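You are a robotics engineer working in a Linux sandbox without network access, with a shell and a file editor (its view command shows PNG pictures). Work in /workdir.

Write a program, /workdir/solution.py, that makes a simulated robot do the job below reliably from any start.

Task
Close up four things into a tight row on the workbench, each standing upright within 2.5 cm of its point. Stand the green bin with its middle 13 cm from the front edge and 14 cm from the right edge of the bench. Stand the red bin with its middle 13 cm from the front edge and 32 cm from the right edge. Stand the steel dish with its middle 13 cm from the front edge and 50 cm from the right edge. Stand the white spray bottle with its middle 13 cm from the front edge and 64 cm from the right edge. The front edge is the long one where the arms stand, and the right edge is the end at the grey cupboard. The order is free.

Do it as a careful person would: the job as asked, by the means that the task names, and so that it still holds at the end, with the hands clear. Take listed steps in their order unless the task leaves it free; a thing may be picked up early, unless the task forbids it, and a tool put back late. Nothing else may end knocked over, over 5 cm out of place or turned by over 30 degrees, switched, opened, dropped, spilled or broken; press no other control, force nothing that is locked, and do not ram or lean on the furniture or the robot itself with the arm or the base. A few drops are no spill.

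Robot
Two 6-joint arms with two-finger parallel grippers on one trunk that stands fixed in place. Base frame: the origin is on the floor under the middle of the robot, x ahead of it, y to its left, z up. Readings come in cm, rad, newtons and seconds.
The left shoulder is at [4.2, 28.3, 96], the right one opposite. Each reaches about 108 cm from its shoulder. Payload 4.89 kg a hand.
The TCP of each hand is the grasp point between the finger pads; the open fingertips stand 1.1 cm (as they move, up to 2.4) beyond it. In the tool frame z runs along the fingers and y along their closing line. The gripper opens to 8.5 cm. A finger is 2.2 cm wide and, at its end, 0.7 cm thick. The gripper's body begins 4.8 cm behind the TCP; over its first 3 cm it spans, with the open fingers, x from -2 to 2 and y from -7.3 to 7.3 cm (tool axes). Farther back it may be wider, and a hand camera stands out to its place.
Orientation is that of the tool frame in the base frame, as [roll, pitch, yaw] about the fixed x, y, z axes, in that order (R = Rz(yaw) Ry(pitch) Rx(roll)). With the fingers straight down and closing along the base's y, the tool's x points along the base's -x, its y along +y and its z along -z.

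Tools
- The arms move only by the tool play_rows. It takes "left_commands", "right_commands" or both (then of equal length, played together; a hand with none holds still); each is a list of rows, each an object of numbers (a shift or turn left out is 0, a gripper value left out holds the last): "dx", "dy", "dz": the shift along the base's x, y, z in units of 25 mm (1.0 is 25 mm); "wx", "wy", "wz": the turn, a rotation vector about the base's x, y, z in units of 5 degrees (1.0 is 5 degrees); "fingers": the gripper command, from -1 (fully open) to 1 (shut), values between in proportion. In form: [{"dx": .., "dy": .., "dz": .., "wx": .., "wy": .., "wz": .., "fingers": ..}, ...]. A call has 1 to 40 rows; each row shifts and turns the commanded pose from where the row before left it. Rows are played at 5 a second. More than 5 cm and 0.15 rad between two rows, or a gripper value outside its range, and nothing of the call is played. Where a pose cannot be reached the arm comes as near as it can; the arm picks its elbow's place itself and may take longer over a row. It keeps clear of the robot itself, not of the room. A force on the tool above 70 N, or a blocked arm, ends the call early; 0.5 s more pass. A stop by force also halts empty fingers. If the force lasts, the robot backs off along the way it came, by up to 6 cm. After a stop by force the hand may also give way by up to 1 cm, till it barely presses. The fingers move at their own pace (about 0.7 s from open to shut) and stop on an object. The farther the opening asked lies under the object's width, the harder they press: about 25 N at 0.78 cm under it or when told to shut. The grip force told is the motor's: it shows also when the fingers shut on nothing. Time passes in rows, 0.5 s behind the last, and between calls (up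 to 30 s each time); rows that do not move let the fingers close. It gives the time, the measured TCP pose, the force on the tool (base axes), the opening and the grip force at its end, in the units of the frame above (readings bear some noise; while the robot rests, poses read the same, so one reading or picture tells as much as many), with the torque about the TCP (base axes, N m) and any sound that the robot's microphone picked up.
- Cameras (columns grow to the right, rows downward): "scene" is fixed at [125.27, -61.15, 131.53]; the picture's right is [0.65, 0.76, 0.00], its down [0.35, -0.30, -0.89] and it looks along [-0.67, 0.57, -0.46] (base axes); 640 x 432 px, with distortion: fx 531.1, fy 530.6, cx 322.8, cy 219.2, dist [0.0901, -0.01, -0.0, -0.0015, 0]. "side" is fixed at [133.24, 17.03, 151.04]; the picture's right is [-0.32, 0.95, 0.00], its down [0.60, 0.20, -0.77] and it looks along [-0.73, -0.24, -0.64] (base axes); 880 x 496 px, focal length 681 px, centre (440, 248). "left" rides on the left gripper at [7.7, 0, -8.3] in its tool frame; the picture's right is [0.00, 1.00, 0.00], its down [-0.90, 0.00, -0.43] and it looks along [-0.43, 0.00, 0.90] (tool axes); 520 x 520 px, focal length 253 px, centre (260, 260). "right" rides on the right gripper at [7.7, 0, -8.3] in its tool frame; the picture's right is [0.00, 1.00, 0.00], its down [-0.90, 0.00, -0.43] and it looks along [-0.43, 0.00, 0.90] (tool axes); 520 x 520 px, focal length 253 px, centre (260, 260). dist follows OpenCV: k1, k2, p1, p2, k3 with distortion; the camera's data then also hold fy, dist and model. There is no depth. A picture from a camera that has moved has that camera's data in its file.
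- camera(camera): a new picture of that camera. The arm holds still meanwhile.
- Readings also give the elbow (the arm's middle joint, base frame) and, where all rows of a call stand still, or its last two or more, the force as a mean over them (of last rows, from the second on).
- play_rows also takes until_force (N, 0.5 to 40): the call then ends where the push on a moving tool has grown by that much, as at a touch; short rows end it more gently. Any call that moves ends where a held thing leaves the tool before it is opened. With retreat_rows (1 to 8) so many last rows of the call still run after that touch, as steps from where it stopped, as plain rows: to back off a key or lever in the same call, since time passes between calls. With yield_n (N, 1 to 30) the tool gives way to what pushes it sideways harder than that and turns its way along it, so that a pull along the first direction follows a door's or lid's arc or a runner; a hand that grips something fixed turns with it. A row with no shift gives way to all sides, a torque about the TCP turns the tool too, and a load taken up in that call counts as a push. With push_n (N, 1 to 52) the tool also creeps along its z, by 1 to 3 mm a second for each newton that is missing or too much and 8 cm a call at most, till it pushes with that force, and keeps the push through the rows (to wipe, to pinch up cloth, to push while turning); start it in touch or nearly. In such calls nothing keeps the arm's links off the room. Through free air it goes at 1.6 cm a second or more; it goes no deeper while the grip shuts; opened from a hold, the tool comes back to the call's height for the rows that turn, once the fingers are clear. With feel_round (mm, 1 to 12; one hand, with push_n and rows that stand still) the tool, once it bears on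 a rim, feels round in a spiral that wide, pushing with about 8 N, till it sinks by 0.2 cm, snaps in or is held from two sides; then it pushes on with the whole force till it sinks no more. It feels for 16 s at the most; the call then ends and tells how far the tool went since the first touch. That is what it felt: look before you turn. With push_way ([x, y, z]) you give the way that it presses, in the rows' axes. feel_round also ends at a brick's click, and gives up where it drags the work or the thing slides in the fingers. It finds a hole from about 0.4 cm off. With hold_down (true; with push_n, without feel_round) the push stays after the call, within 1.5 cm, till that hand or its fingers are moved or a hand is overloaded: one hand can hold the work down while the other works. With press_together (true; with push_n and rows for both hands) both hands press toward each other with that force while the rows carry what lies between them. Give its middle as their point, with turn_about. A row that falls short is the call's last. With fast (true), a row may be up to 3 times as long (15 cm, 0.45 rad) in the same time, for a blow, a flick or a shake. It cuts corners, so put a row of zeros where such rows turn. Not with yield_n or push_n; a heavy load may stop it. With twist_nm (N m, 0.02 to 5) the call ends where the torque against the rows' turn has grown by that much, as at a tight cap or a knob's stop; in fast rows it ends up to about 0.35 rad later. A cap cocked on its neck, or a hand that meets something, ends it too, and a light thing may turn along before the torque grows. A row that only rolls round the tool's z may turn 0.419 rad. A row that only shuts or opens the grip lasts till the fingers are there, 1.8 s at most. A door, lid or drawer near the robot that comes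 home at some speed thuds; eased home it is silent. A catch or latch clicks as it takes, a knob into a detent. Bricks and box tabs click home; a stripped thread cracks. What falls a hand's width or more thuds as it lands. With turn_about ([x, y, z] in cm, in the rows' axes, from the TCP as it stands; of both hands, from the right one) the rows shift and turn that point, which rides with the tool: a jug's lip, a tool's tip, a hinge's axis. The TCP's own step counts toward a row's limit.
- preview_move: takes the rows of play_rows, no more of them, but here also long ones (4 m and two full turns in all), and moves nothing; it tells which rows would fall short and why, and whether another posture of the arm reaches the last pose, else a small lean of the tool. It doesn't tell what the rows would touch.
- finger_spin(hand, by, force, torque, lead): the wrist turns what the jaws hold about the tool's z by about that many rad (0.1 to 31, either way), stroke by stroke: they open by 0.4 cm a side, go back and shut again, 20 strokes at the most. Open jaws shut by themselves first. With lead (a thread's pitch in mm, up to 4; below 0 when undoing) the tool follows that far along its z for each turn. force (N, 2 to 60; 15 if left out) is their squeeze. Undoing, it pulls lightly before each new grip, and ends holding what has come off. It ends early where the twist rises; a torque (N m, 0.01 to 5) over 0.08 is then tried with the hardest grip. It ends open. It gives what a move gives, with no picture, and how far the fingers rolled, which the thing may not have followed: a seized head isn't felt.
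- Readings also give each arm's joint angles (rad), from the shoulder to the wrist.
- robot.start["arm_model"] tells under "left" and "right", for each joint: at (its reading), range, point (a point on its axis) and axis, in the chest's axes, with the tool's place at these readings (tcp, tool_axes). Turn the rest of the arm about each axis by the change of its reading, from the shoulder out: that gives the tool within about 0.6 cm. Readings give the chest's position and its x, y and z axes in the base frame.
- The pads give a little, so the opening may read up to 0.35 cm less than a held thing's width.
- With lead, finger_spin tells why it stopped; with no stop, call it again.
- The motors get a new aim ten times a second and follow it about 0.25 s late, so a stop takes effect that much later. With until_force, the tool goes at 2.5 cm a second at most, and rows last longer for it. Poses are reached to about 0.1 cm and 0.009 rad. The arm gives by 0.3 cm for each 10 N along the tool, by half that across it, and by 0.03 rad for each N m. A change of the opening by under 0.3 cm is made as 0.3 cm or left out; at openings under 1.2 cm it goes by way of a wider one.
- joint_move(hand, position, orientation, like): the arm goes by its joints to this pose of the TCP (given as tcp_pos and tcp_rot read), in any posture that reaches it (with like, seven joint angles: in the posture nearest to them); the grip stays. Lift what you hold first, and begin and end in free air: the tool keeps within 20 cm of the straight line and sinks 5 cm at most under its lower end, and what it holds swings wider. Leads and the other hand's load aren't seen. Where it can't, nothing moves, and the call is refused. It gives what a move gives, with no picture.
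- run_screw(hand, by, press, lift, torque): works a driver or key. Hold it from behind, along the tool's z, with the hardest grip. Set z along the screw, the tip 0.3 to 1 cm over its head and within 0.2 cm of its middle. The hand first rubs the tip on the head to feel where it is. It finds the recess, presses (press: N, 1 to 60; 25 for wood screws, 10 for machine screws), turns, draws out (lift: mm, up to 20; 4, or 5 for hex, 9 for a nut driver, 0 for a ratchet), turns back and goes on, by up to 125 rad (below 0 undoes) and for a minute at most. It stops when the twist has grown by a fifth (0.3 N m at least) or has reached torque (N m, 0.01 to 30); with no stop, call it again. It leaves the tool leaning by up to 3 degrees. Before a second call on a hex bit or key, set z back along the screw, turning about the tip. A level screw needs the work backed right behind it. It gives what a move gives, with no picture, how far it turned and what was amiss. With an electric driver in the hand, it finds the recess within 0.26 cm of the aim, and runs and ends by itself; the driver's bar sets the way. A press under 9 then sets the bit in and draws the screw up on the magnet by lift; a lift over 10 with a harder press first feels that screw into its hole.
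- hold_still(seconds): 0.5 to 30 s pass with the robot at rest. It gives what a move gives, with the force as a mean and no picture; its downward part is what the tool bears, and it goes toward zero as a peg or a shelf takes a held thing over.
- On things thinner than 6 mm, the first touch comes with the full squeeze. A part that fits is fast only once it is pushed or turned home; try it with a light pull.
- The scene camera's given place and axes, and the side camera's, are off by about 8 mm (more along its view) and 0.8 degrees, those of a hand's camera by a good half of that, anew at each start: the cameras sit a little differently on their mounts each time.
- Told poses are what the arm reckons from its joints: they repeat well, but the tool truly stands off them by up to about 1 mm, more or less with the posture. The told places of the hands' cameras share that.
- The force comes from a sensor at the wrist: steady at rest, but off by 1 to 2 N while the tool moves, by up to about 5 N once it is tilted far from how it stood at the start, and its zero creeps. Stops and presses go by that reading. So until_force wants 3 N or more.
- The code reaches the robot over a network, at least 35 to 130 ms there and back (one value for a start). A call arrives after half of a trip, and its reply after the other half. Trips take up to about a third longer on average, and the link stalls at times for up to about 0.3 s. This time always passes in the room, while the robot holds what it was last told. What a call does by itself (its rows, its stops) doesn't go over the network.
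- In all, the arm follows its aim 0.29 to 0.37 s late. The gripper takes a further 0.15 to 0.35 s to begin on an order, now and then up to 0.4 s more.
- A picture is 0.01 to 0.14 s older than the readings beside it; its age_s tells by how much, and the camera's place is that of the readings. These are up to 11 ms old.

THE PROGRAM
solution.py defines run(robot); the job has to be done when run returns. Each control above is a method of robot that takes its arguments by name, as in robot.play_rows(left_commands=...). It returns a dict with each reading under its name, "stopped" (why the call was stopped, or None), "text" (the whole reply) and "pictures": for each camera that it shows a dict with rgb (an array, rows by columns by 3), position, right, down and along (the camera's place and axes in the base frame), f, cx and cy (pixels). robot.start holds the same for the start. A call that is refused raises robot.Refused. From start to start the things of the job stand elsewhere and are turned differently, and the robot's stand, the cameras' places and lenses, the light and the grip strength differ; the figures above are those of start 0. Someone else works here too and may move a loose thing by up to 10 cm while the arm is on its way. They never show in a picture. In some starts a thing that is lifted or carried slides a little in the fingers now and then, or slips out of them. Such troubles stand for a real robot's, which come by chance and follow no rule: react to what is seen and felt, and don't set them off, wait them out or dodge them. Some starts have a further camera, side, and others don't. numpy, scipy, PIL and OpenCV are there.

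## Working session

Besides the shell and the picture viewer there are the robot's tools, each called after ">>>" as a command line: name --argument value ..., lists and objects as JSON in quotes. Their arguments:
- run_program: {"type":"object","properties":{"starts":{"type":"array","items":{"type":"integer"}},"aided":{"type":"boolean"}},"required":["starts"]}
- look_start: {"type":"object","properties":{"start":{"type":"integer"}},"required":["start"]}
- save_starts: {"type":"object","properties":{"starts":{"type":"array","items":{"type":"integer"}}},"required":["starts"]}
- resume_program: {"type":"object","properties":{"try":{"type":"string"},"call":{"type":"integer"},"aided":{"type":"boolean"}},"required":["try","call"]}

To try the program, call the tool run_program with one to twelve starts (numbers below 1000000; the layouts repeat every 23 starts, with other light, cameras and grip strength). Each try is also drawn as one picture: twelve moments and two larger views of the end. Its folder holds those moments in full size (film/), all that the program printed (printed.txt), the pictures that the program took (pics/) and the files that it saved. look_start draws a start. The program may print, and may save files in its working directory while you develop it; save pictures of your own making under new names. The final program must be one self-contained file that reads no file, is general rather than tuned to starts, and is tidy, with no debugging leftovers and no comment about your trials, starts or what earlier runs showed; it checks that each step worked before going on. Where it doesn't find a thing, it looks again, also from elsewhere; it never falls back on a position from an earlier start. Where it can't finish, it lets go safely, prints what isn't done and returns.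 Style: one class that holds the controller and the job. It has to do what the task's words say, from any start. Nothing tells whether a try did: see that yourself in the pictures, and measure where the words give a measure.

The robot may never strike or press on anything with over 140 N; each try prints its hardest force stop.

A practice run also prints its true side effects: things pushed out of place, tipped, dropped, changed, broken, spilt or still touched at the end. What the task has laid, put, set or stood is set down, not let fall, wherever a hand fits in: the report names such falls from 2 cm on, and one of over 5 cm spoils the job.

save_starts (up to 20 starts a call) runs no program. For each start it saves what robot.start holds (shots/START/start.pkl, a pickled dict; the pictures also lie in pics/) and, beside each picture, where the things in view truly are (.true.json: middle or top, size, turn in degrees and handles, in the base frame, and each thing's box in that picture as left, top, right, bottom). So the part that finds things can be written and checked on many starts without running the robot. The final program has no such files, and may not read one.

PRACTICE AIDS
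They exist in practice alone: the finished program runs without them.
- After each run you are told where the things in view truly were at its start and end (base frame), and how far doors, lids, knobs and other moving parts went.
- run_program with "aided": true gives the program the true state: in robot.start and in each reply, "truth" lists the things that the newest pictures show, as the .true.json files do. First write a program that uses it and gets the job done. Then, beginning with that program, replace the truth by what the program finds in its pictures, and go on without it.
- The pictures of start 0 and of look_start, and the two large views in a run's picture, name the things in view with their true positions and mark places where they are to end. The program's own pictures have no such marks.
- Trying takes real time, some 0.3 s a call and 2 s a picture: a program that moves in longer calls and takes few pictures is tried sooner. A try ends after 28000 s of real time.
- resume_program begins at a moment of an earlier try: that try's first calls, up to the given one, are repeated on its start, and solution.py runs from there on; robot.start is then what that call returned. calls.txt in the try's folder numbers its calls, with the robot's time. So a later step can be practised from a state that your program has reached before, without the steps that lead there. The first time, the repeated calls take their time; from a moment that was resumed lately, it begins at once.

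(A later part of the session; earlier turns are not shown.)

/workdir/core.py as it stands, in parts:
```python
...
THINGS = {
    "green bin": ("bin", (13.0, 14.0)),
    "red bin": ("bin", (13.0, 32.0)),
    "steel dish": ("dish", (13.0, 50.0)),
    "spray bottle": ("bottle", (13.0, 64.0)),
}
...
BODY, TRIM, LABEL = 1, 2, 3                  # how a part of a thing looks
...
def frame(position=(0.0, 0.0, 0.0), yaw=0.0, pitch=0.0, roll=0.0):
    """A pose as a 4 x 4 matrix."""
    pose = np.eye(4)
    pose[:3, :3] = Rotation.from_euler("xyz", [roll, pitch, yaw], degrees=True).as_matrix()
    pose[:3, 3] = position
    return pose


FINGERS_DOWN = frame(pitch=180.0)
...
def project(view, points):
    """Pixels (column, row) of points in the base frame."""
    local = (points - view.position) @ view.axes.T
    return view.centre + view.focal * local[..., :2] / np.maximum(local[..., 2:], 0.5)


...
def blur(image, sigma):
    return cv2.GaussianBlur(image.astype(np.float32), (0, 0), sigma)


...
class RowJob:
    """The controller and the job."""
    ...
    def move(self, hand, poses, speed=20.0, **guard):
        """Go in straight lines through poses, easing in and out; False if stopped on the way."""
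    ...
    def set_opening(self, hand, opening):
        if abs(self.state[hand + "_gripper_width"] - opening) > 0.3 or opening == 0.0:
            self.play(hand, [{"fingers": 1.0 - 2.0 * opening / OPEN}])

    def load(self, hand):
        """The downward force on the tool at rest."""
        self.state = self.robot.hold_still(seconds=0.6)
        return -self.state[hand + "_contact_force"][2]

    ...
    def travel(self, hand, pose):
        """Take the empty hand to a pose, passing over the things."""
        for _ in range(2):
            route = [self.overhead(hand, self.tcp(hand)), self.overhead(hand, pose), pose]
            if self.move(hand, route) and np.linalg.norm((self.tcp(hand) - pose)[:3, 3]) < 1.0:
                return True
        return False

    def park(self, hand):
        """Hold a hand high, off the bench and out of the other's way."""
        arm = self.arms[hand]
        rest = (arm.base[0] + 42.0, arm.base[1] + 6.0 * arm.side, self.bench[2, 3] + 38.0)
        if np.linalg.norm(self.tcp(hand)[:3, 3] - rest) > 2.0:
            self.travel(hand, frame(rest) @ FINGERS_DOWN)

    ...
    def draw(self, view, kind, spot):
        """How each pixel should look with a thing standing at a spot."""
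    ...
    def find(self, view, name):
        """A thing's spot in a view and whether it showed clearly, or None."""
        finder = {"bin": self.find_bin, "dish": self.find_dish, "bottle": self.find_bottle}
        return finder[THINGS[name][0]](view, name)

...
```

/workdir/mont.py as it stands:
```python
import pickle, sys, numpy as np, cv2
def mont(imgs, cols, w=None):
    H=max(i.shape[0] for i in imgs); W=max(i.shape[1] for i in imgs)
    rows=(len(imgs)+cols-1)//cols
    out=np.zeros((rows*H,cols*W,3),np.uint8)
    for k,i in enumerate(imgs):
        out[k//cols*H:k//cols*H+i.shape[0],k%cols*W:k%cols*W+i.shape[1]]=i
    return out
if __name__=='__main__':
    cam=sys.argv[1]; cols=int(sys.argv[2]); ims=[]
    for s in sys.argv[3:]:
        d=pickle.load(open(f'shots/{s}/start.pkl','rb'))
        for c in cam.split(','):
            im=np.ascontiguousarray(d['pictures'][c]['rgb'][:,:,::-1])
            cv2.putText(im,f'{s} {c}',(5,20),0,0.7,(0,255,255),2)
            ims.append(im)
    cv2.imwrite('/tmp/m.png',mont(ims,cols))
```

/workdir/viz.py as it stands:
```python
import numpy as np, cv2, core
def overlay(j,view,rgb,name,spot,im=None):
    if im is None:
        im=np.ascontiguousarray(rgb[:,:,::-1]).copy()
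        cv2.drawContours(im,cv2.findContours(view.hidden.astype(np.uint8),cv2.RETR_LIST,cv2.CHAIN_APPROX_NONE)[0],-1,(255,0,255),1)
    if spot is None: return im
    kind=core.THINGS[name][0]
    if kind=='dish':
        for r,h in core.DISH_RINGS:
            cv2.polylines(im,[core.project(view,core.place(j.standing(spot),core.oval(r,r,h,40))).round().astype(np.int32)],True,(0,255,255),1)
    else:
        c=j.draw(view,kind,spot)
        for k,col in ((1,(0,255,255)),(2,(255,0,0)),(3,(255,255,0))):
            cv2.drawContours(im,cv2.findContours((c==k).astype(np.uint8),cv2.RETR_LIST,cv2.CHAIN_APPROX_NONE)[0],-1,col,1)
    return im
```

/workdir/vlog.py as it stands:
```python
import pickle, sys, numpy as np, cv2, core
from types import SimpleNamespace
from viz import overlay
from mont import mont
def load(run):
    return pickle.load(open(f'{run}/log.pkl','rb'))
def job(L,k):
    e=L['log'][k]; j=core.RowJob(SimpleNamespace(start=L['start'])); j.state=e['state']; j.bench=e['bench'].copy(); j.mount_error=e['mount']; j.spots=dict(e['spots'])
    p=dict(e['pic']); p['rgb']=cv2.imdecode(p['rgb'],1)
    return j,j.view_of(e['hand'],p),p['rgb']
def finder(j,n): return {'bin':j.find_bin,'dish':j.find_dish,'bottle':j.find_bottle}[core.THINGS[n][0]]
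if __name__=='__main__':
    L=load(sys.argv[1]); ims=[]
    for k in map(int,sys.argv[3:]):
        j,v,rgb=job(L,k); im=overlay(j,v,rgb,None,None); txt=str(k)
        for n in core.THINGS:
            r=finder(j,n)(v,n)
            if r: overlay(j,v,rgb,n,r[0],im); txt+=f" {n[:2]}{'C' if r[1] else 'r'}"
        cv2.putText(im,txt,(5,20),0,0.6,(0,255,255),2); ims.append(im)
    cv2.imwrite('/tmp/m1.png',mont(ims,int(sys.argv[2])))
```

View /workdir/runs/008_start6/film.png

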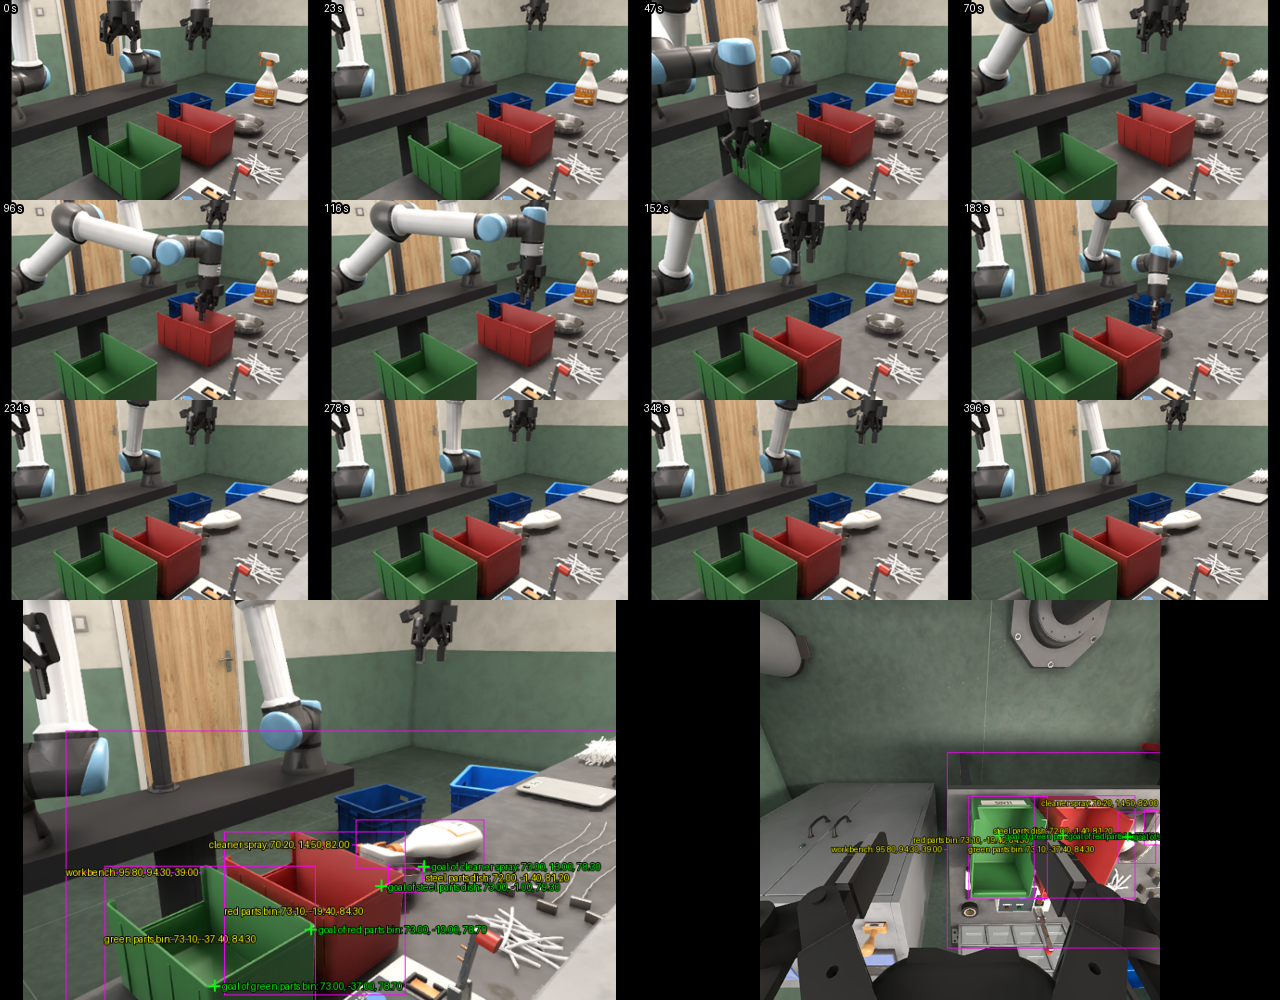

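```bash
cd /workdir && cat > vb.py <<'EOF'
import vlog, cv2, numpy as np, core, sys
from core import *
from mont import mont
ims=[]
for a in sys.argv[1:]:
    run,k=a.split(':'); L=vlog.load('runs/'+run); k=int(k)
    j,v,rgb=vlog.job(L,k)
    s=j.spots['spray bottle']
    c=project(v,np.array([s[0]-2,s[1],101.])).astype(int)
    x0=np.clip(c[0]-70,0,380); y0=np.clip(c[1]-70,0,380)
    ims.append(cv2.resize(rgb[y0:y0+140,x0:x0+140,::-1],None,fx=2.4,fy=2.4,interpolation=cv2.INTER_NEAREST))
    over_red, over_blue = blur(v.over_red, 0.7), blur(v.over_blue, 0.7)
    can=j.draw(v,'bottle',s); t=(can==TRIM)&~v.hidden; b=(can==BODY)&~v.hidden
    print(run,k,np.percentile(rgb[t],[50,70],axis=0).tolist(),'body',np.median(rgb[b],axis=0),np.round(np.percentile(over_blue[t],[10,30,50,70,90]),2),np.round(np.percentile(over_red[t],[10,30,50,70,90]),2), np.round(np.percentile(over_blue[b],[10,50,90]),2))
cv2.imwrite('/tmp/m1.png',mont(ims,4))
EOF
python3 vb.py 008_start2:44 008_start2:45 008_start6:34 008_start6:35; grep -h "False" runs/008_start*/dev.txt | grep -v "spray bottle: False None" ; for s in 2 4 6 8 10; do echo == $s; grep -E "PLAN|False|stop=st" runs/008_start$s/dev.txt | cut -c1-170 | head -16; done
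```

```text
008_start2 44 [[247.0, 137.0, 80.0], [254.0, 221.0, 170.89999999999998]] body [255. 255. 253.] [0.18 0.28 0.45 0.66 0.86] [-0.67 -0.6  -0.49 -0.12 -0.02] [-0.    0.    0.06]
008_start2 45 [[255.0, 249.0, 194.0], [255.0, 253.0, 204.0]] body [254. 253. 246.] [0.14 0.21 0.24 0.3  0.46] [-0.3  -0.12 -0.03 -0.01 -0.  ] [-0.    0.03  0.08]
008_start6 34 [[255.0, 240.0, 200.0], [255.0, 246.0, 207.0]] body [254. 253. 249.] [0.12 0.16 0.18 0.22 0.31] [-0.25 -0.16 -0.07 -0.04 -0.02] [-0.    0.01  0.04]
008_start6 35 [[254.0, 211.0, 149.0], [255.0, 218.0, 159.0]] body [216. 204. 193.] [0.13 0.28 0.32 0.36 0.5 ] [-0.46 -0.25 -0.17 -0.14 -0.09] [-0.    0.04  0.06]
view 12 check green bin: False [-5.2 -0.1 -0.6] 
view 15 check green bin: False [ -2.7   4.1 -91.1] 
view 18 check green bin: False [ -3.8   4.1 -91.1] 
view 22 check green bin: False [-3.9 -0.2 -1. ] 
view 25 check green bin: False [ -3.4   4.  -91.1] 
view 15 check red bin: False [-1.8  0.3  0.5] 
view 18 check red bin: False [-2.  -3.9 90. ] 
view 21 check red bin: False [-2.6  0.2  0.2] 
view 11 check green bin: False [ 1.7 -5.4 -0.6] 
view 14 check green bin: False [-3.5  0.  -0.1] 
view 17 check red bin: False [-4.1  0.4 -0.3] 
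view 20 check red bin: False [-1.5  0.5 -0.3] 
view 23 check red bin: False [-2.8  0.4  0.1] 
view 13 check green bin: False [-3.8 -0.  -0.2] 
view 20 check red bin: False [-1.2  0.2  0.8] 
== 2
PLAN green bin right score=2.8 open=4.5 at [ 70.3 -24.2  88.5] rpy [ 2.  0. -0.] -> [ 73.  -44.3  88.5] end [ 72.7 -37.   -0.1]
  t=41.3 right rows=5 {'until_force': 7.0} pos=[72.96, -44.46, 89.15] F=[0.1, 0.1, -2.2] T=[-0.2, 0.02, 0.03] w=0.27 g=32.2 stop=stopped in row 5 (right hand): the force 
PLAN red bin right score=2.7 open=4.5 at [73.2  8.2 88.5] rpy [-2.  0.  0.] -> [ 73.1 -11.7  88.5] end [ 72.8 -19.   -0.1]
view 15 check red bin: False [-1.8  0.3  0.5] 
PLAN red bin right score=2.7 open=4.5 at [73.2  8.2 88.5] rpy [-2.  0.  0.] -> [ 73.1 -11.7  88.5] end [ 72.8 -19.   -0.1]
view 18 check red bin: False [-2.  -3.9 90. ] 
PLAN red bin right score=2.7 open=4.5 at [73.2  8.3 88.5] rpy [-2.  0.  0.] -> [ 73.1 -11.7  88.5] end [ 72.8 -19.   -0.1]
view 21 check red bin: False [-2.6  0.2  0.2] 
PLAN red bin right score=2.7 open=4.5 at [73.2  8.2 88.5] rpy [-2.  0.  0.] -> [ 73.1 -11.7  88.5] end [ 72.8 -19.   -0.1]
  t=124.8 right rows=5 {'until_force': 7.0} pos=[73.09, -11.74, 89.04] F=[-0.7, 0.3, -1.6] T=[0.21, -0.17, 0.01] w=0.27 g=32.2 stop=stopped in row 5 (right hand): the for
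PLAN steel dish left score=2.7 open=4.5 at [69.8 32.2 82.2] rpy [-20.   0.  -0.] -> [72.8  6.3 82.2] end [72.8 -1.  -0.1]
  t=162.2 left rows=5 {'until_force': 7.0} pos=[72.84, 6.34, 82.24] F=[-0.5, 1.0, -1.5] T=[-0.01, -0.04, 0.06] w=0.39 g=34.0 stop=stopped in row 5 (left hand): the force 
PLAN spray bottle left score=2.8 open=7.0 at [ 65.4  64.3 103.2] rpy [ 0.  0. -0.] -> [ 72.9  13.  103.2] end [72.9 13.  -0.1]
view 43 check spray bottle: False None [6213.0, 0.94, 1.0, 1066.0, 0.44, 20.0, 0.0]
PLAN spray bottle left score=2.8 open=7.0 at [ 65.4  64.4 103.2] rpy [0. 0. 1.] -> [ 72.9  13.  103.2] end [72.9 13.  -0.1]
view 45 check spray bottle: False None [6268.0, 0.95, 1.0, 1072.0, 0.46, 21.0, 0.0]
== 4
PLAN green bin right score=2.8 open=4.5 at [ 69.6 -26.9  88.5] rpy [2. 0. 0.] -> [ 73.2 -49.3  88.5] end [ 72.9 -42.   -0.1]
view 11 check green bin: False [ 1.7 -5.4 -0.6] 
PLAN green bin right score=2.8 open=4.5 at [ 71.1 -32.2  88.5] rpy [ 2.  0. -1.] -> [ 73.2 -49.3  88.5] end [ 72.9 -42.   -0.1]
view 14 check green bin: False [-3.5  0.  -0.1] 
PLAN green bin right score=2.8 open=4.5 at [ 71.2 -32.2  88.5] rpy [ 2.  0. -1.] -> [ 73.2 -49.3  88.5] end [ 72.9 -42.   -0.1]
  t=81.4 right rows=6 {'until_force': 7.0} pos=[73.17, -49.29, 88.5] F=[0.1, -0.1, -1.6] T=[-0.07, 0.1, 0.01] w=0.29 g=14.9 stop=stopped in row 6 (right hand): the force 
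PLAN red bin right score=2.7 open=4.5 at [70.3  8.3 88.5] rpy [-2.  0. -0.] -> [ 73.2 -16.7  88.5] end [ 72.9 -24.   -0.1]
  t=115.4 right rows=6 {'until_force': 7.0} pos=[73.22, -16.72, 88.57] F=[0.1, -0.4, -2.0] T=[0.2, 0.04, 0.0] w=0.29 g=15.4 stop=stopped in row 6 (right hand): the force 
PLAN steel dish left score=2.7 open=4.5 at [73.3 28.7 82.2] rpy [-20.   0.  -0.] -> [73.   1.3 82.2] end [73.  -6.  -0.1]
  t=152.8 left rows=6 {'until_force': 7.0} pos=[72.89, 1.34, 82.49] F=[0.4, 0.0, -1.1] T=[0.1, -0.07, -0.02] w=0.53 g=18.2 stop=stopped in row 6 (left hand): the force on
PLAN spray bottle left score=2.7 open=7.0 at [ 76.1  50.6 103.2] rpy [0. 0. 1.] -> [ 73.    8.  103.2] end [73.   8.  -0.1]
  t=188.8 left rows=6 {'until_force': 7.0} pos=[73.01, 7.89, 103.29] F=[0.0, -0.7, -4.1] T=[0.1, -0.02, -0.01] w=2.4 g=19.3 stop=stopped in row 6 (left hand): the force o
== 6
PLAN green bin right score=2.8 open=4.5 at [ 72.1 -34.8  88.8] rpy [2. 0. 0.] -> [ 73.1 -44.7  88.8] end [ 72.8 -37.4  -0.1]
  t=57.0 right rows=6 {'until_force': 7.0} pos=[73.01, -44.78, 88.84] F=[0.1, 0.1, -2.8] T=[-0.27, 0.02, -0.01] w=0.29 g=40.6 stop=stopped in row 6 (right hand): the forc
PLAN red bin right score=2.7 open=4.5 at [73.4  6.3 88.8] rpy [-2.  0.  0.] -> [ 73.1 -12.1  88.8] end [ 72.8 -19.4  -0.1]
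view 17 check red bin: False [-4.1  0.4 -0.3] 
PLAN red bin right score=2.7 open=4.5 at [73.3  6.2 88.8] rpy [-2.  0.  0.] -> [ 73.1 -12.1  88.8] end [ 72.8 -19.4  -0.1]
view 20 check red bin: False [-1.5  0.5 -0.3] 
PLAN red bin right score=2.7 open=4.5 at [73.4  6.3 88.8] rpy [-2.  0. -0.] -> [ 73.1 -12.1  88.8] end [ 72.8 -19.4  -0.1]
view 23 check red bin: False [-2.8  0.4  0.1] 
PLAN red bin right score=2.7 open=4.5 at [73.3  6.3 88.8] rpy [-2.  0.  0.] -> [ 73.1 -12.1  88.8] end [ 72.8 -19.4  -0.1]
  t=145.4 right rows=5 {'until_force': 7.0} pos=[73.12, -12.06, 88.86] F=[-0.5, 0.3, -1.4] T=[0.18, -0.14, 0.04] w=0.29 g=39.7 stop=stopped in row 5 (right hand): the for
PLAN steel dish left score=2.6 open=4.5 at [75.6 32.  82.5] rpy [-20.   0.  30.] -> [69.2  4.9 82.5] end [72.8 -1.4 29.9]
  t=185.1 left rows=6 {'until_force': 7.0} pos=[69.17, 4.97, 82.57] F=[0.8, -1.0, -0.9] T=[0.27, 0.12, 0.0] w=0.53 g=42.9 stop=stopped in row 6 (left hand): the force on 
PLAN spray bottle left score=2.8 open=7.0 at [ 72.7  59.6 103.5] rpy [0. 0. 1.] -> [ 72.9  12.6 103.5] end [72.9 12.6 -0.1]
  t=223.3 left rows=6 {'until_force': 7.0} pos=[72.65, 12.49, 105.06] F=[1.0, 0.4, 1.1] T=[0.45, 0.09, 0.01] w=2.59 g=45.4 stop=stopped in row 4 (left hand): the force on
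== 8
PLAN green bin right score=2.8 open=4.5 at [ 73.2 -42.7  88.5] rpy [2. 0. 0.] -> [ 73.4 -49.4  88.5] end [ 73.1 -42.1   0.1]
view 13 check green bin: False [-3.8 -0.  -0.2] 
PLAN green bin right score=2.8 open=4.5 at [ 73.1 -42.7  88.5] rpy [ 2.  0. -0.] -> [ 73.4 -49.4  88.5] end [ 73.1 -42.1   0.1]
PLAN red bin right score=2.7 open=4.5 at [69.2 -0.6 88.5] rpy [-2.  0. -0.] -> [ 73.3 -16.8  88.5] end [ 73.  -24.1   0.1]
view 20 check red bin: False [-1.2  0.2  0.8] 
PLAN red bin right score=2.7 open=4.5 at [69.2 -0.6 88.5] rpy [-2.  0. -0.] -> [ 73.3 -16.8  88.5] end [ 73.  -24.1   0.1]
  t=125.5 right rows=5 {'until_force': 7.0} pos=[73.36, -16.75, 88.51] F=[-0.3, 0.2, -1.4] T=[0.2, -0.18, -0.01] w=0.28 g=33.1 stop=stopped in row 5 (right hand): the for
PLAN steel dish left score=2.7 open=4.5 at [77.7 23.3 82.2] rpy [-20.   0.   0.] -> [73.   1.2 82.2] end [73.  -6.1  0.1]
  t=164.2 left rows=5 {'until_force': 7.0} pos=[73.03, 1.23, 82.32] F=[0.4, 0.9, -2.5] T=[-0.01, 0.01, -0.01] w=0.52 g=34.9 stop=stopped in row 5 (left hand): the force o
PLAN spray bottle left score=2.7 open=7.0 at [ 77.2  60.4 103.2] rpy [ 0.  0. -0.] -> [ 73.    7.9 103.2] end [73.   7.9  0.1]
  t=203.3 left rows=5 {'until_force': 7.0} pos=[72.91, 7.9, 103.2] F=[-0.6, 0.1, -5.1] T=[0.0, -0.05, 0.02] w=2.4 g=36.8 stop=stopped in row 5 (left hand): the force on t
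== 10
PLAN green bin right score=2.9 open=4.5 at [ 69.8 -42.8  88.6] rpy [2. 0. 0.] -> [ 68.2 -49.4  88.6] end [ 67.9 -42.1   0.1]
view 12 check green bin: False [-5.2 -0.1 -0.6] 
PLAN green bin right score=2.9 open=4.5 at [ 69.8 -42.8  88.6] rpy [2. 0. 1.] -> [ 68.2 -49.4  88.6] end [ 67.9 -42.1   0.1]
view 15 check green bin: False [ -2.7   4.1 -91.1] 
PLAN green bin right score=2.9 open=4.5 at [ 69.8 -42.8  88.6] rpy [2. 0. 1.] -> [ 68.2 -49.4  88.6] end [ 67.9 -42.1   0.1]
view 18 check green bin: False [ -3.8   4.1 -91.1] 
PLAN green bin right score=2.9 open=4.5 at [ 69.8 -42.8  88.6] rpy [2. 0. 1.] -> [ 68.2 -49.4  88.6] end [ 67.9 -42.1   0.1]
view 22 check green bin: False [-3.9 -0.2 -1. ] 
PLAN green bin right score=2.9 open=4.5 at [ 69.9 -42.8  88.6] rpy [2. 0. 1.] -> [ 68.2 -49.4  88.6] end [ 67.9 -42.1   0.1]
view 25 check green bin: False [ -3.4   4.  -91.1] 
PLAN green bin right score=2.9 open=4.5 at [ 69.9 -42.8  88.6] rpy [2. 0. 1.] -> [ 68.2 -49.4  88.6] end [ 67.9 -42.1   0.1]
  t=135.8 right rows=6 {'until_force': 7.0} pos=[68.16, -49.35, 90.2] F=[-0.7, 0.5, 0.7] T=[-0.21, -0.17, -0.02] w=0.28 g=32.1 stop=stopped in row 3 (right hand): the for
PLAN red bin right score=2.8 open=4.5 at [63.4  5.2 88.6] rpy [-2.  0.  1.] -> [ 68.2 -16.8  88.6] end [ 67.9 -24.1   0.1]
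PLAN steel dish left score=2.8 open=4.5 at [70.6 21.6 82.3] rpy [-20.   0.   0.] -> [67.8  1.2 82.3] end [67.8 -6.1  0.1]
  t=207.6 left rows=6 {'until_force': 7.0} pos=[67.84, 1.19, 82.28] F=[0.0, 0.4, -1.7] T=[0.13, -0.03, -0.01] w=0.53 g=35.1 stop=stopped in row 6 (left hand): the force o
PLAN spray bottle left score=2.8 open=7.0 at [ 76.9  52.9 103.3] rpy [0. 0. 1.] -> [ 67.8   7.9 103.3] end [67.8  7.9  0.1]
```

View /tmp/m1.png

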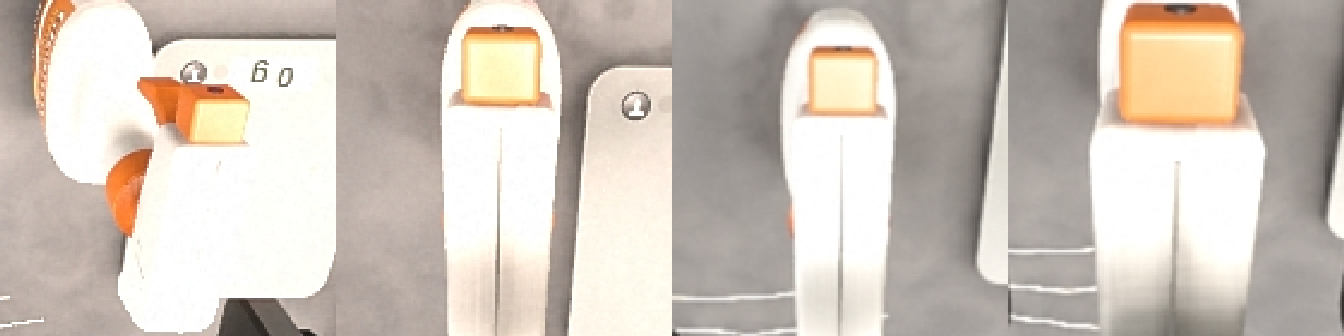

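```bash
cd /workdir && cat > vbin.py <<'EOF'
import vlog, cv2, numpy as np, core, sys
from core import *
from mont import mont
from viz import overlay
ims=[]
for a in sys.argv[1:]:
    run,k,n=a.split(':'); L=vlog.load('runs/'+run); k=int(k); n=[q for q in THINGS if q.startswith(n)][0]
    j,v,rgb=vlog.job(L,k)
    r=j.find(v,n); im=overlay(j,v,rgb,n,r and r[0]); 
    over_red, over_blue = blur(v.over_red, 0.8), blur(v.over_blue, 0.8)
    own=(over_red > 0.22) & (over_blue > 0.24) if n[0]=='g' else (over_red < -0.27) & (np.abs(over_blue) < 0.25)
    m=overlay(j,v,np.dstack([own*160]*3).astype(np.uint8),n,j.spots[n])
    print(a, r, j.spots[n], v.tool[2,3]); ims+=[im,m]
cv2.imwrite('/tmp/m1.png',mont(ims,4))
EOF
python3 vbin.py 008_start2:15:r 008_start6:17:r 008_start10:15:g 008_start8:13:g
```

```text
008_start2:15:r (array([71.10901817,  1.1816753 ,  0.79706733]), np.False_) [72.95820326  0.92124103  0.29782756] 88.52
008_start6:17:r (array([68.96718366, -0.60978657, -0.10804874]), np.False_) [73.07642534 -1.04570118  0.15227613] 88.78
008_start10:15:g (array([ 66.75587126, -31.47756403, -90.27085433]), np.False_) [ 69.43141364 -35.54418301   0.83181562] 88.63
008_start8:13:g (array([ 69.14502426, -35.39977635,  -0.1211631 ]), np.False_) [ 7.29038070e+01 -3.53896794e+01  6.02536803e-02] 88.48
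```

View /tmp/m1.png

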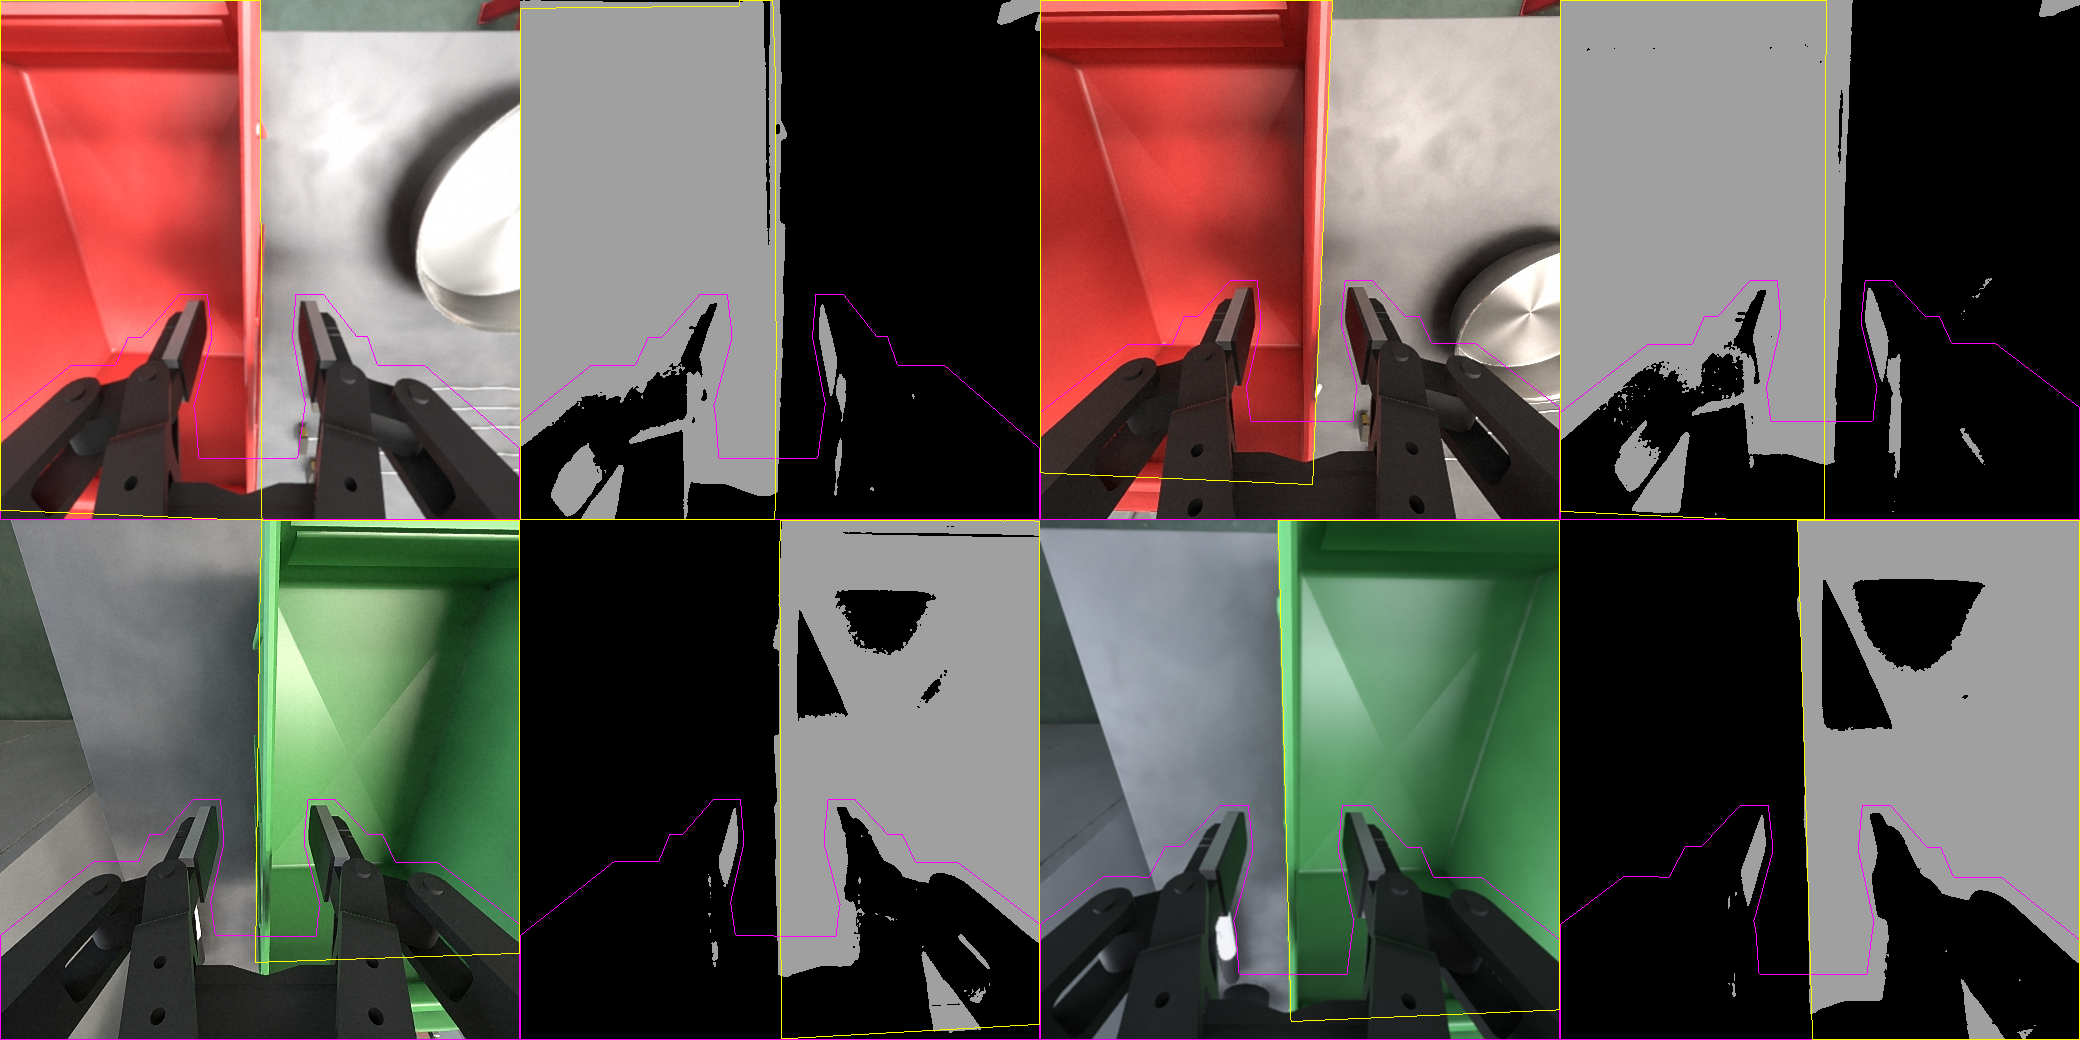

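```bash
cd /workdir && cat > exp2.py <<'EOF'

def run(robot):
    j = RowJob(robot); hand='left'
    def truth(cam='left'):
        r = robot.camera(camera=cam)
        t={t['name']: t for t in r['truth']}.get('cleaner spray'); return t and (t['centre'], t['tilt'], t['foot_top_z'])
    def show(tag):
        st=j.state
        print(f"  {tag}: t={st['time']} pos={st[hand+'_tcp_pos']} F={st[hand+'_contact_force']} T={st[hand+'_ft_torque']} w={st[hand+'_gripper_width']} {st['stopped']}")
    j.park('right')
    c=truth()[0]
    pose = frame((c[0], c[1], 103.4)) @ FINGERS_DOWN
    j.travel(hand, frame((0,0,6.6)) @ pose); j.set_opening(hand, 7)
    j.move(hand, [pose], 5); j.load(hand); show('empty')
    j.set_opening(hand, 0); j.move(hand, [frame((0,0,1.5)) @ pose], 4); j.load(hand); show('lifted')
    j.move(hand, [frame((-6,20,1.5)) @ pose], 8, until_force=3.0); show('level 3N')
    j.move(hand, [frame((-6,0,1.5)) @ pose], 8, until_force=3.0); show('level 3N')
    j.move(hand, [frame((-6,0,0.5)) @ pose], 4); j.load(hand); show('low')
    j.move(hand, [frame((-6,12,-0.4)) @ pose], 8, until_force=5.0); show('slope 5N'); j.load(hand); show('rest'); print(truth())
    j.move(hand, [frame((-6,10,0.5)) @ pose], 4); j.load(hand); show('low');  print(truth())
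    j.move(hand, [frame((6-6,10,0.5)) @ pose], 4); j.load(hand); show('low')
    j.move(hand, [frame((-12,10,-0.4)) @ pose], 8, until_force=5.0); show('slope x 5N'); j.load(hand); show('rest'); print(truth())
    j.move(hand, [frame((-8,10,1.5)) @ pose], 4); j.load(hand); show('low');  print(truth())
    j.move(hand, [frame((-8,10,-0.3)) @ pose], 3, until_force=5.0); show('down'); print(j.state['text'])
    j.set_opening(hand, 7); j.move(hand, [frame((-8,10,8)) @ pose], 8);  print(truth())
EOF
cat core.py exp2.py > solution.py
```

```text
(no output)
```

>>> run_program --starts '[0]' --aided true

```text
start 0: the program ran to its end; ended at 66 s after 31 calls; force stops 0; side effects: none; picture: runs/009_start0/film.png
truly, at the start (base frame, cm): green parts bin middle [75.9, -35.1, 84.2], turned -90.0 degrees; workbench middle [95.8, 89.2, 39.0], turned -90.0 degrees; red parts bin middle [69.5, -8.2, 84.2], turned -90.0 degrees; steel parts dish middle [77.3, 15.5, 80.1], turned -8.0 degrees; cleaner spray middle [80.9, 29.9, 91.5], turned 0.0 degrees; cleaner spray trigger middle [77.2, 29.9, 100.5], turned to -0.0 degrees (shut 0.0, open 20.0); lead wire middle [87.9, 32.4, 78.2]; thermostat middle [88.5, 9.1, 78.9], turned 2.0 degrees; thermostat middle [92.3, 12.4, 78.9], turned 7.0 degrees; lead wire middle [90.9, 35.7, 78.2]; lead wire middle [94.5, 31.7, 78.2]
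truly, at the end (base frame, cm): green parts bin middle [75.9, -35.1, 84.2], turned -90.0 degrees; workbench middle [95.8, 89.2, 39.0], turned -90.0 degrees; red parts bin middle [69.5, -8.2, 84.2], turned -90.0 degrees; steel parts dish middle [77.3, 15.5, 80.1], turned -8.0 degrees; cleaner spray middle [72.8, 40.0, 91.5], turned 0.0 degrees; cleaner spray trigger middle [69.2, 40.0, 100.5], turned to -0.0 degrees (shut 0.0, open 20.0); lead wire middle [87.9, 32.4, 78.2]; lead wire middle [90.9, 35.7, 78.2]; lead wire middle [94.5, 31.7, 78.2]; lead wire middle [98.2, 36.9, 78.2]; counting scale tare button middle [66.4, 67.5, 79.9], slid to -0.0 (shut 0.0, open 0.2)
truly, parts that move: cleaner spray trigger turns from 0 (shut) to 20 (open) degrees: -0 at the start, -0 to -0 on the way, -0 at the end; counting scale tare button slides from 0 (shut) to 2 (open) mm: -0 at the start, -0 to -0 on the way, -0 at the end
02] w=2.41 None
  low: t=38.0 pos=[74.91, 29.83, 103.94] F=[-0.1, 0.1, -7.4] T=[-0.01, 0.02, 0.02] w=2.41 None
  slope 5N: t=42.5 pos=[74.87, 38.34, 103.43] F=[-0.1, 1.1, -5.6] T=[0.13, 0.1, 0.02] w=2.41 stopped in row 8 (left hand): the force on the tool changed by as much as was asked; the commanded pose now lies on the row's line, as far along as the tool got
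  rest: t=43.7 pos=[74.88, 38.24, 103.43] F=[0.0, -0.2, -2.7] T=[0.09, 0.04, 0.0] w=2.41 None
([74.9, 38.2, 91.5], 0, [78.0, 105.0])
  low: t=46.9 pos=[74.87, 39.92, 103.7] F=[0.1, -0.4, -7.8] T=[0.07, 0.03, 0.01] w=2.41 None
([74.8, 39.9, 91.8], 0, [78.3, 105.3])
  low: t=51.1 pos=[80.91, 39.89, 103.95] F=[-0.4, 0.5, -7.9] T=[-0.07, -0.02, 0.01] w=2.41 None
  slope x 5N: t=55.2 pos=[73.4, 39.88, 103.47] F=[0.2, 0.2, -7.8] T=[-0.01, -0.02, -0.01] w=2.41 stopped in row 7 (left hand): the force on the tool changed by as much as was asked; the commanded pose now lies on the row's line, as far along as the tool got
  rest: t=56.4 pos=[73.42, 39.88, 103.47] F=[-0.4, -0.1, -5.8] T=[0.0, 0.05, 0.0] w=2.41 None
([73.5, 39.8, 91.5], 0, [78.0, 105.0])
  low: t=59.4 pos=[72.93, 39.9, 104.78] F=[0.2, -0.1, -8.1] T=[0.04, 0.07, 0.0] w=2.41 None
([73.0, 39.9, 92.8], 0, [79.3, 106.3])
  down: t=61.6 pos=[72.85, 39.95, 103.43] F=[-0.2, 0.4, -4.6] T=[-0.02, -0.03, 0.03] w=2.41 stopped in row 5 (left hand): the force on the tool changed by as much as was asked; the commanded pose now lies on the row's line, as far along as the tool got
time: 61.6
left_tcp_pos: [72.85, 39.95, 103.43]
left_tcp_rot: [3.138, -0.004, -3.141]
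left_contact_force: [-0.2, 0.4, -4.6]
left_ft_torque: [-0.02, -0.03, 0.03]
left_gripper_width: 2.41
left_grasp_force: 24.9
left_joint angles: [-0.169, 0.414, 0.0, 1.342, 1.752, 1.574, -0.169]
left_elbow: [22.99, 44.2, 134.91]
right_tcp_pos: [48.02, -48.01, 115.99]
right_tcp_rot: [-3.142, 0.002, -3.14]
right_contact_force: [-0.4, 0.7, 0.1]
right_ft_torque: [-0.1, -0.06, 0.03]
right_gripper_width: 8.53
right_grasp_force: 0.1
right_joint angles: [-0.464, -0.211, 0.0, 1.714, 1.504, 1.571, -0.464]
right_elbow: [-1.61, -37.39, 137.62]
left joints allow a turn about the tool's z of: [2.793, -3.142]
chest position: [-0.0, 0.01, 96.01]
chest axes: [[1.0, 0.0, -0.0001], [0.0, 1.0, -0.0001], [0.0001, 0.0001, 1.0]]
stopped in row 5 (left hand): the force on the tool changed by as much as was asked; the commanded pose now lies on the row's line, as far along as the tool got
([72.8, 40.0, 91.5], 0, [78.0, 105.0])
```

```bash
cd /workdir && head -6 runs/009_start0/printed.txt
```

```text
  empty: t=12.4 pos=[80.85, 29.92, 103.42] F=[0.2, 0.3, 0.3] T=[-0.03, 0.03, 0.02] w=7.06 None
  lifted: t=17.1 pos=[80.95, 29.91, 104.91] F=[-0.1, -0.1, -8.1] T=[0.03, 0.01, 0.0] w=2.41 None
  level 3N: t=26.2 pos=[74.92, 49.88, 104.9] F=[0.4, -0.2, -8.0] T=[0.06, 0.1, 0.0] w=2.41 None
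  level 3N: t=35.1 pos=[74.96, 29.93, 104.89] F=[-0.3, 0.4, -7.7] T=[-0.03, 0.02, 0.02] w=2.41 None
  low: t=38.0 pos=[74.91, 29.83, 103.94] F=[-0.1, 0.1, -7.4] T=[-0.01, 0.02, 0.02] w=2.41 None
  slope 5N: t=42.5 pos=[74.87, 38.34, 103.43] F=[-0.1, 1.1, -5.6] T=[0.13, 0.1, 0.02] w=2.41 stopped in row 8 (left hand): the force on the tool changed by as much as was asked; the commanded pose now lies on the row's line, as far along as the tool got
```

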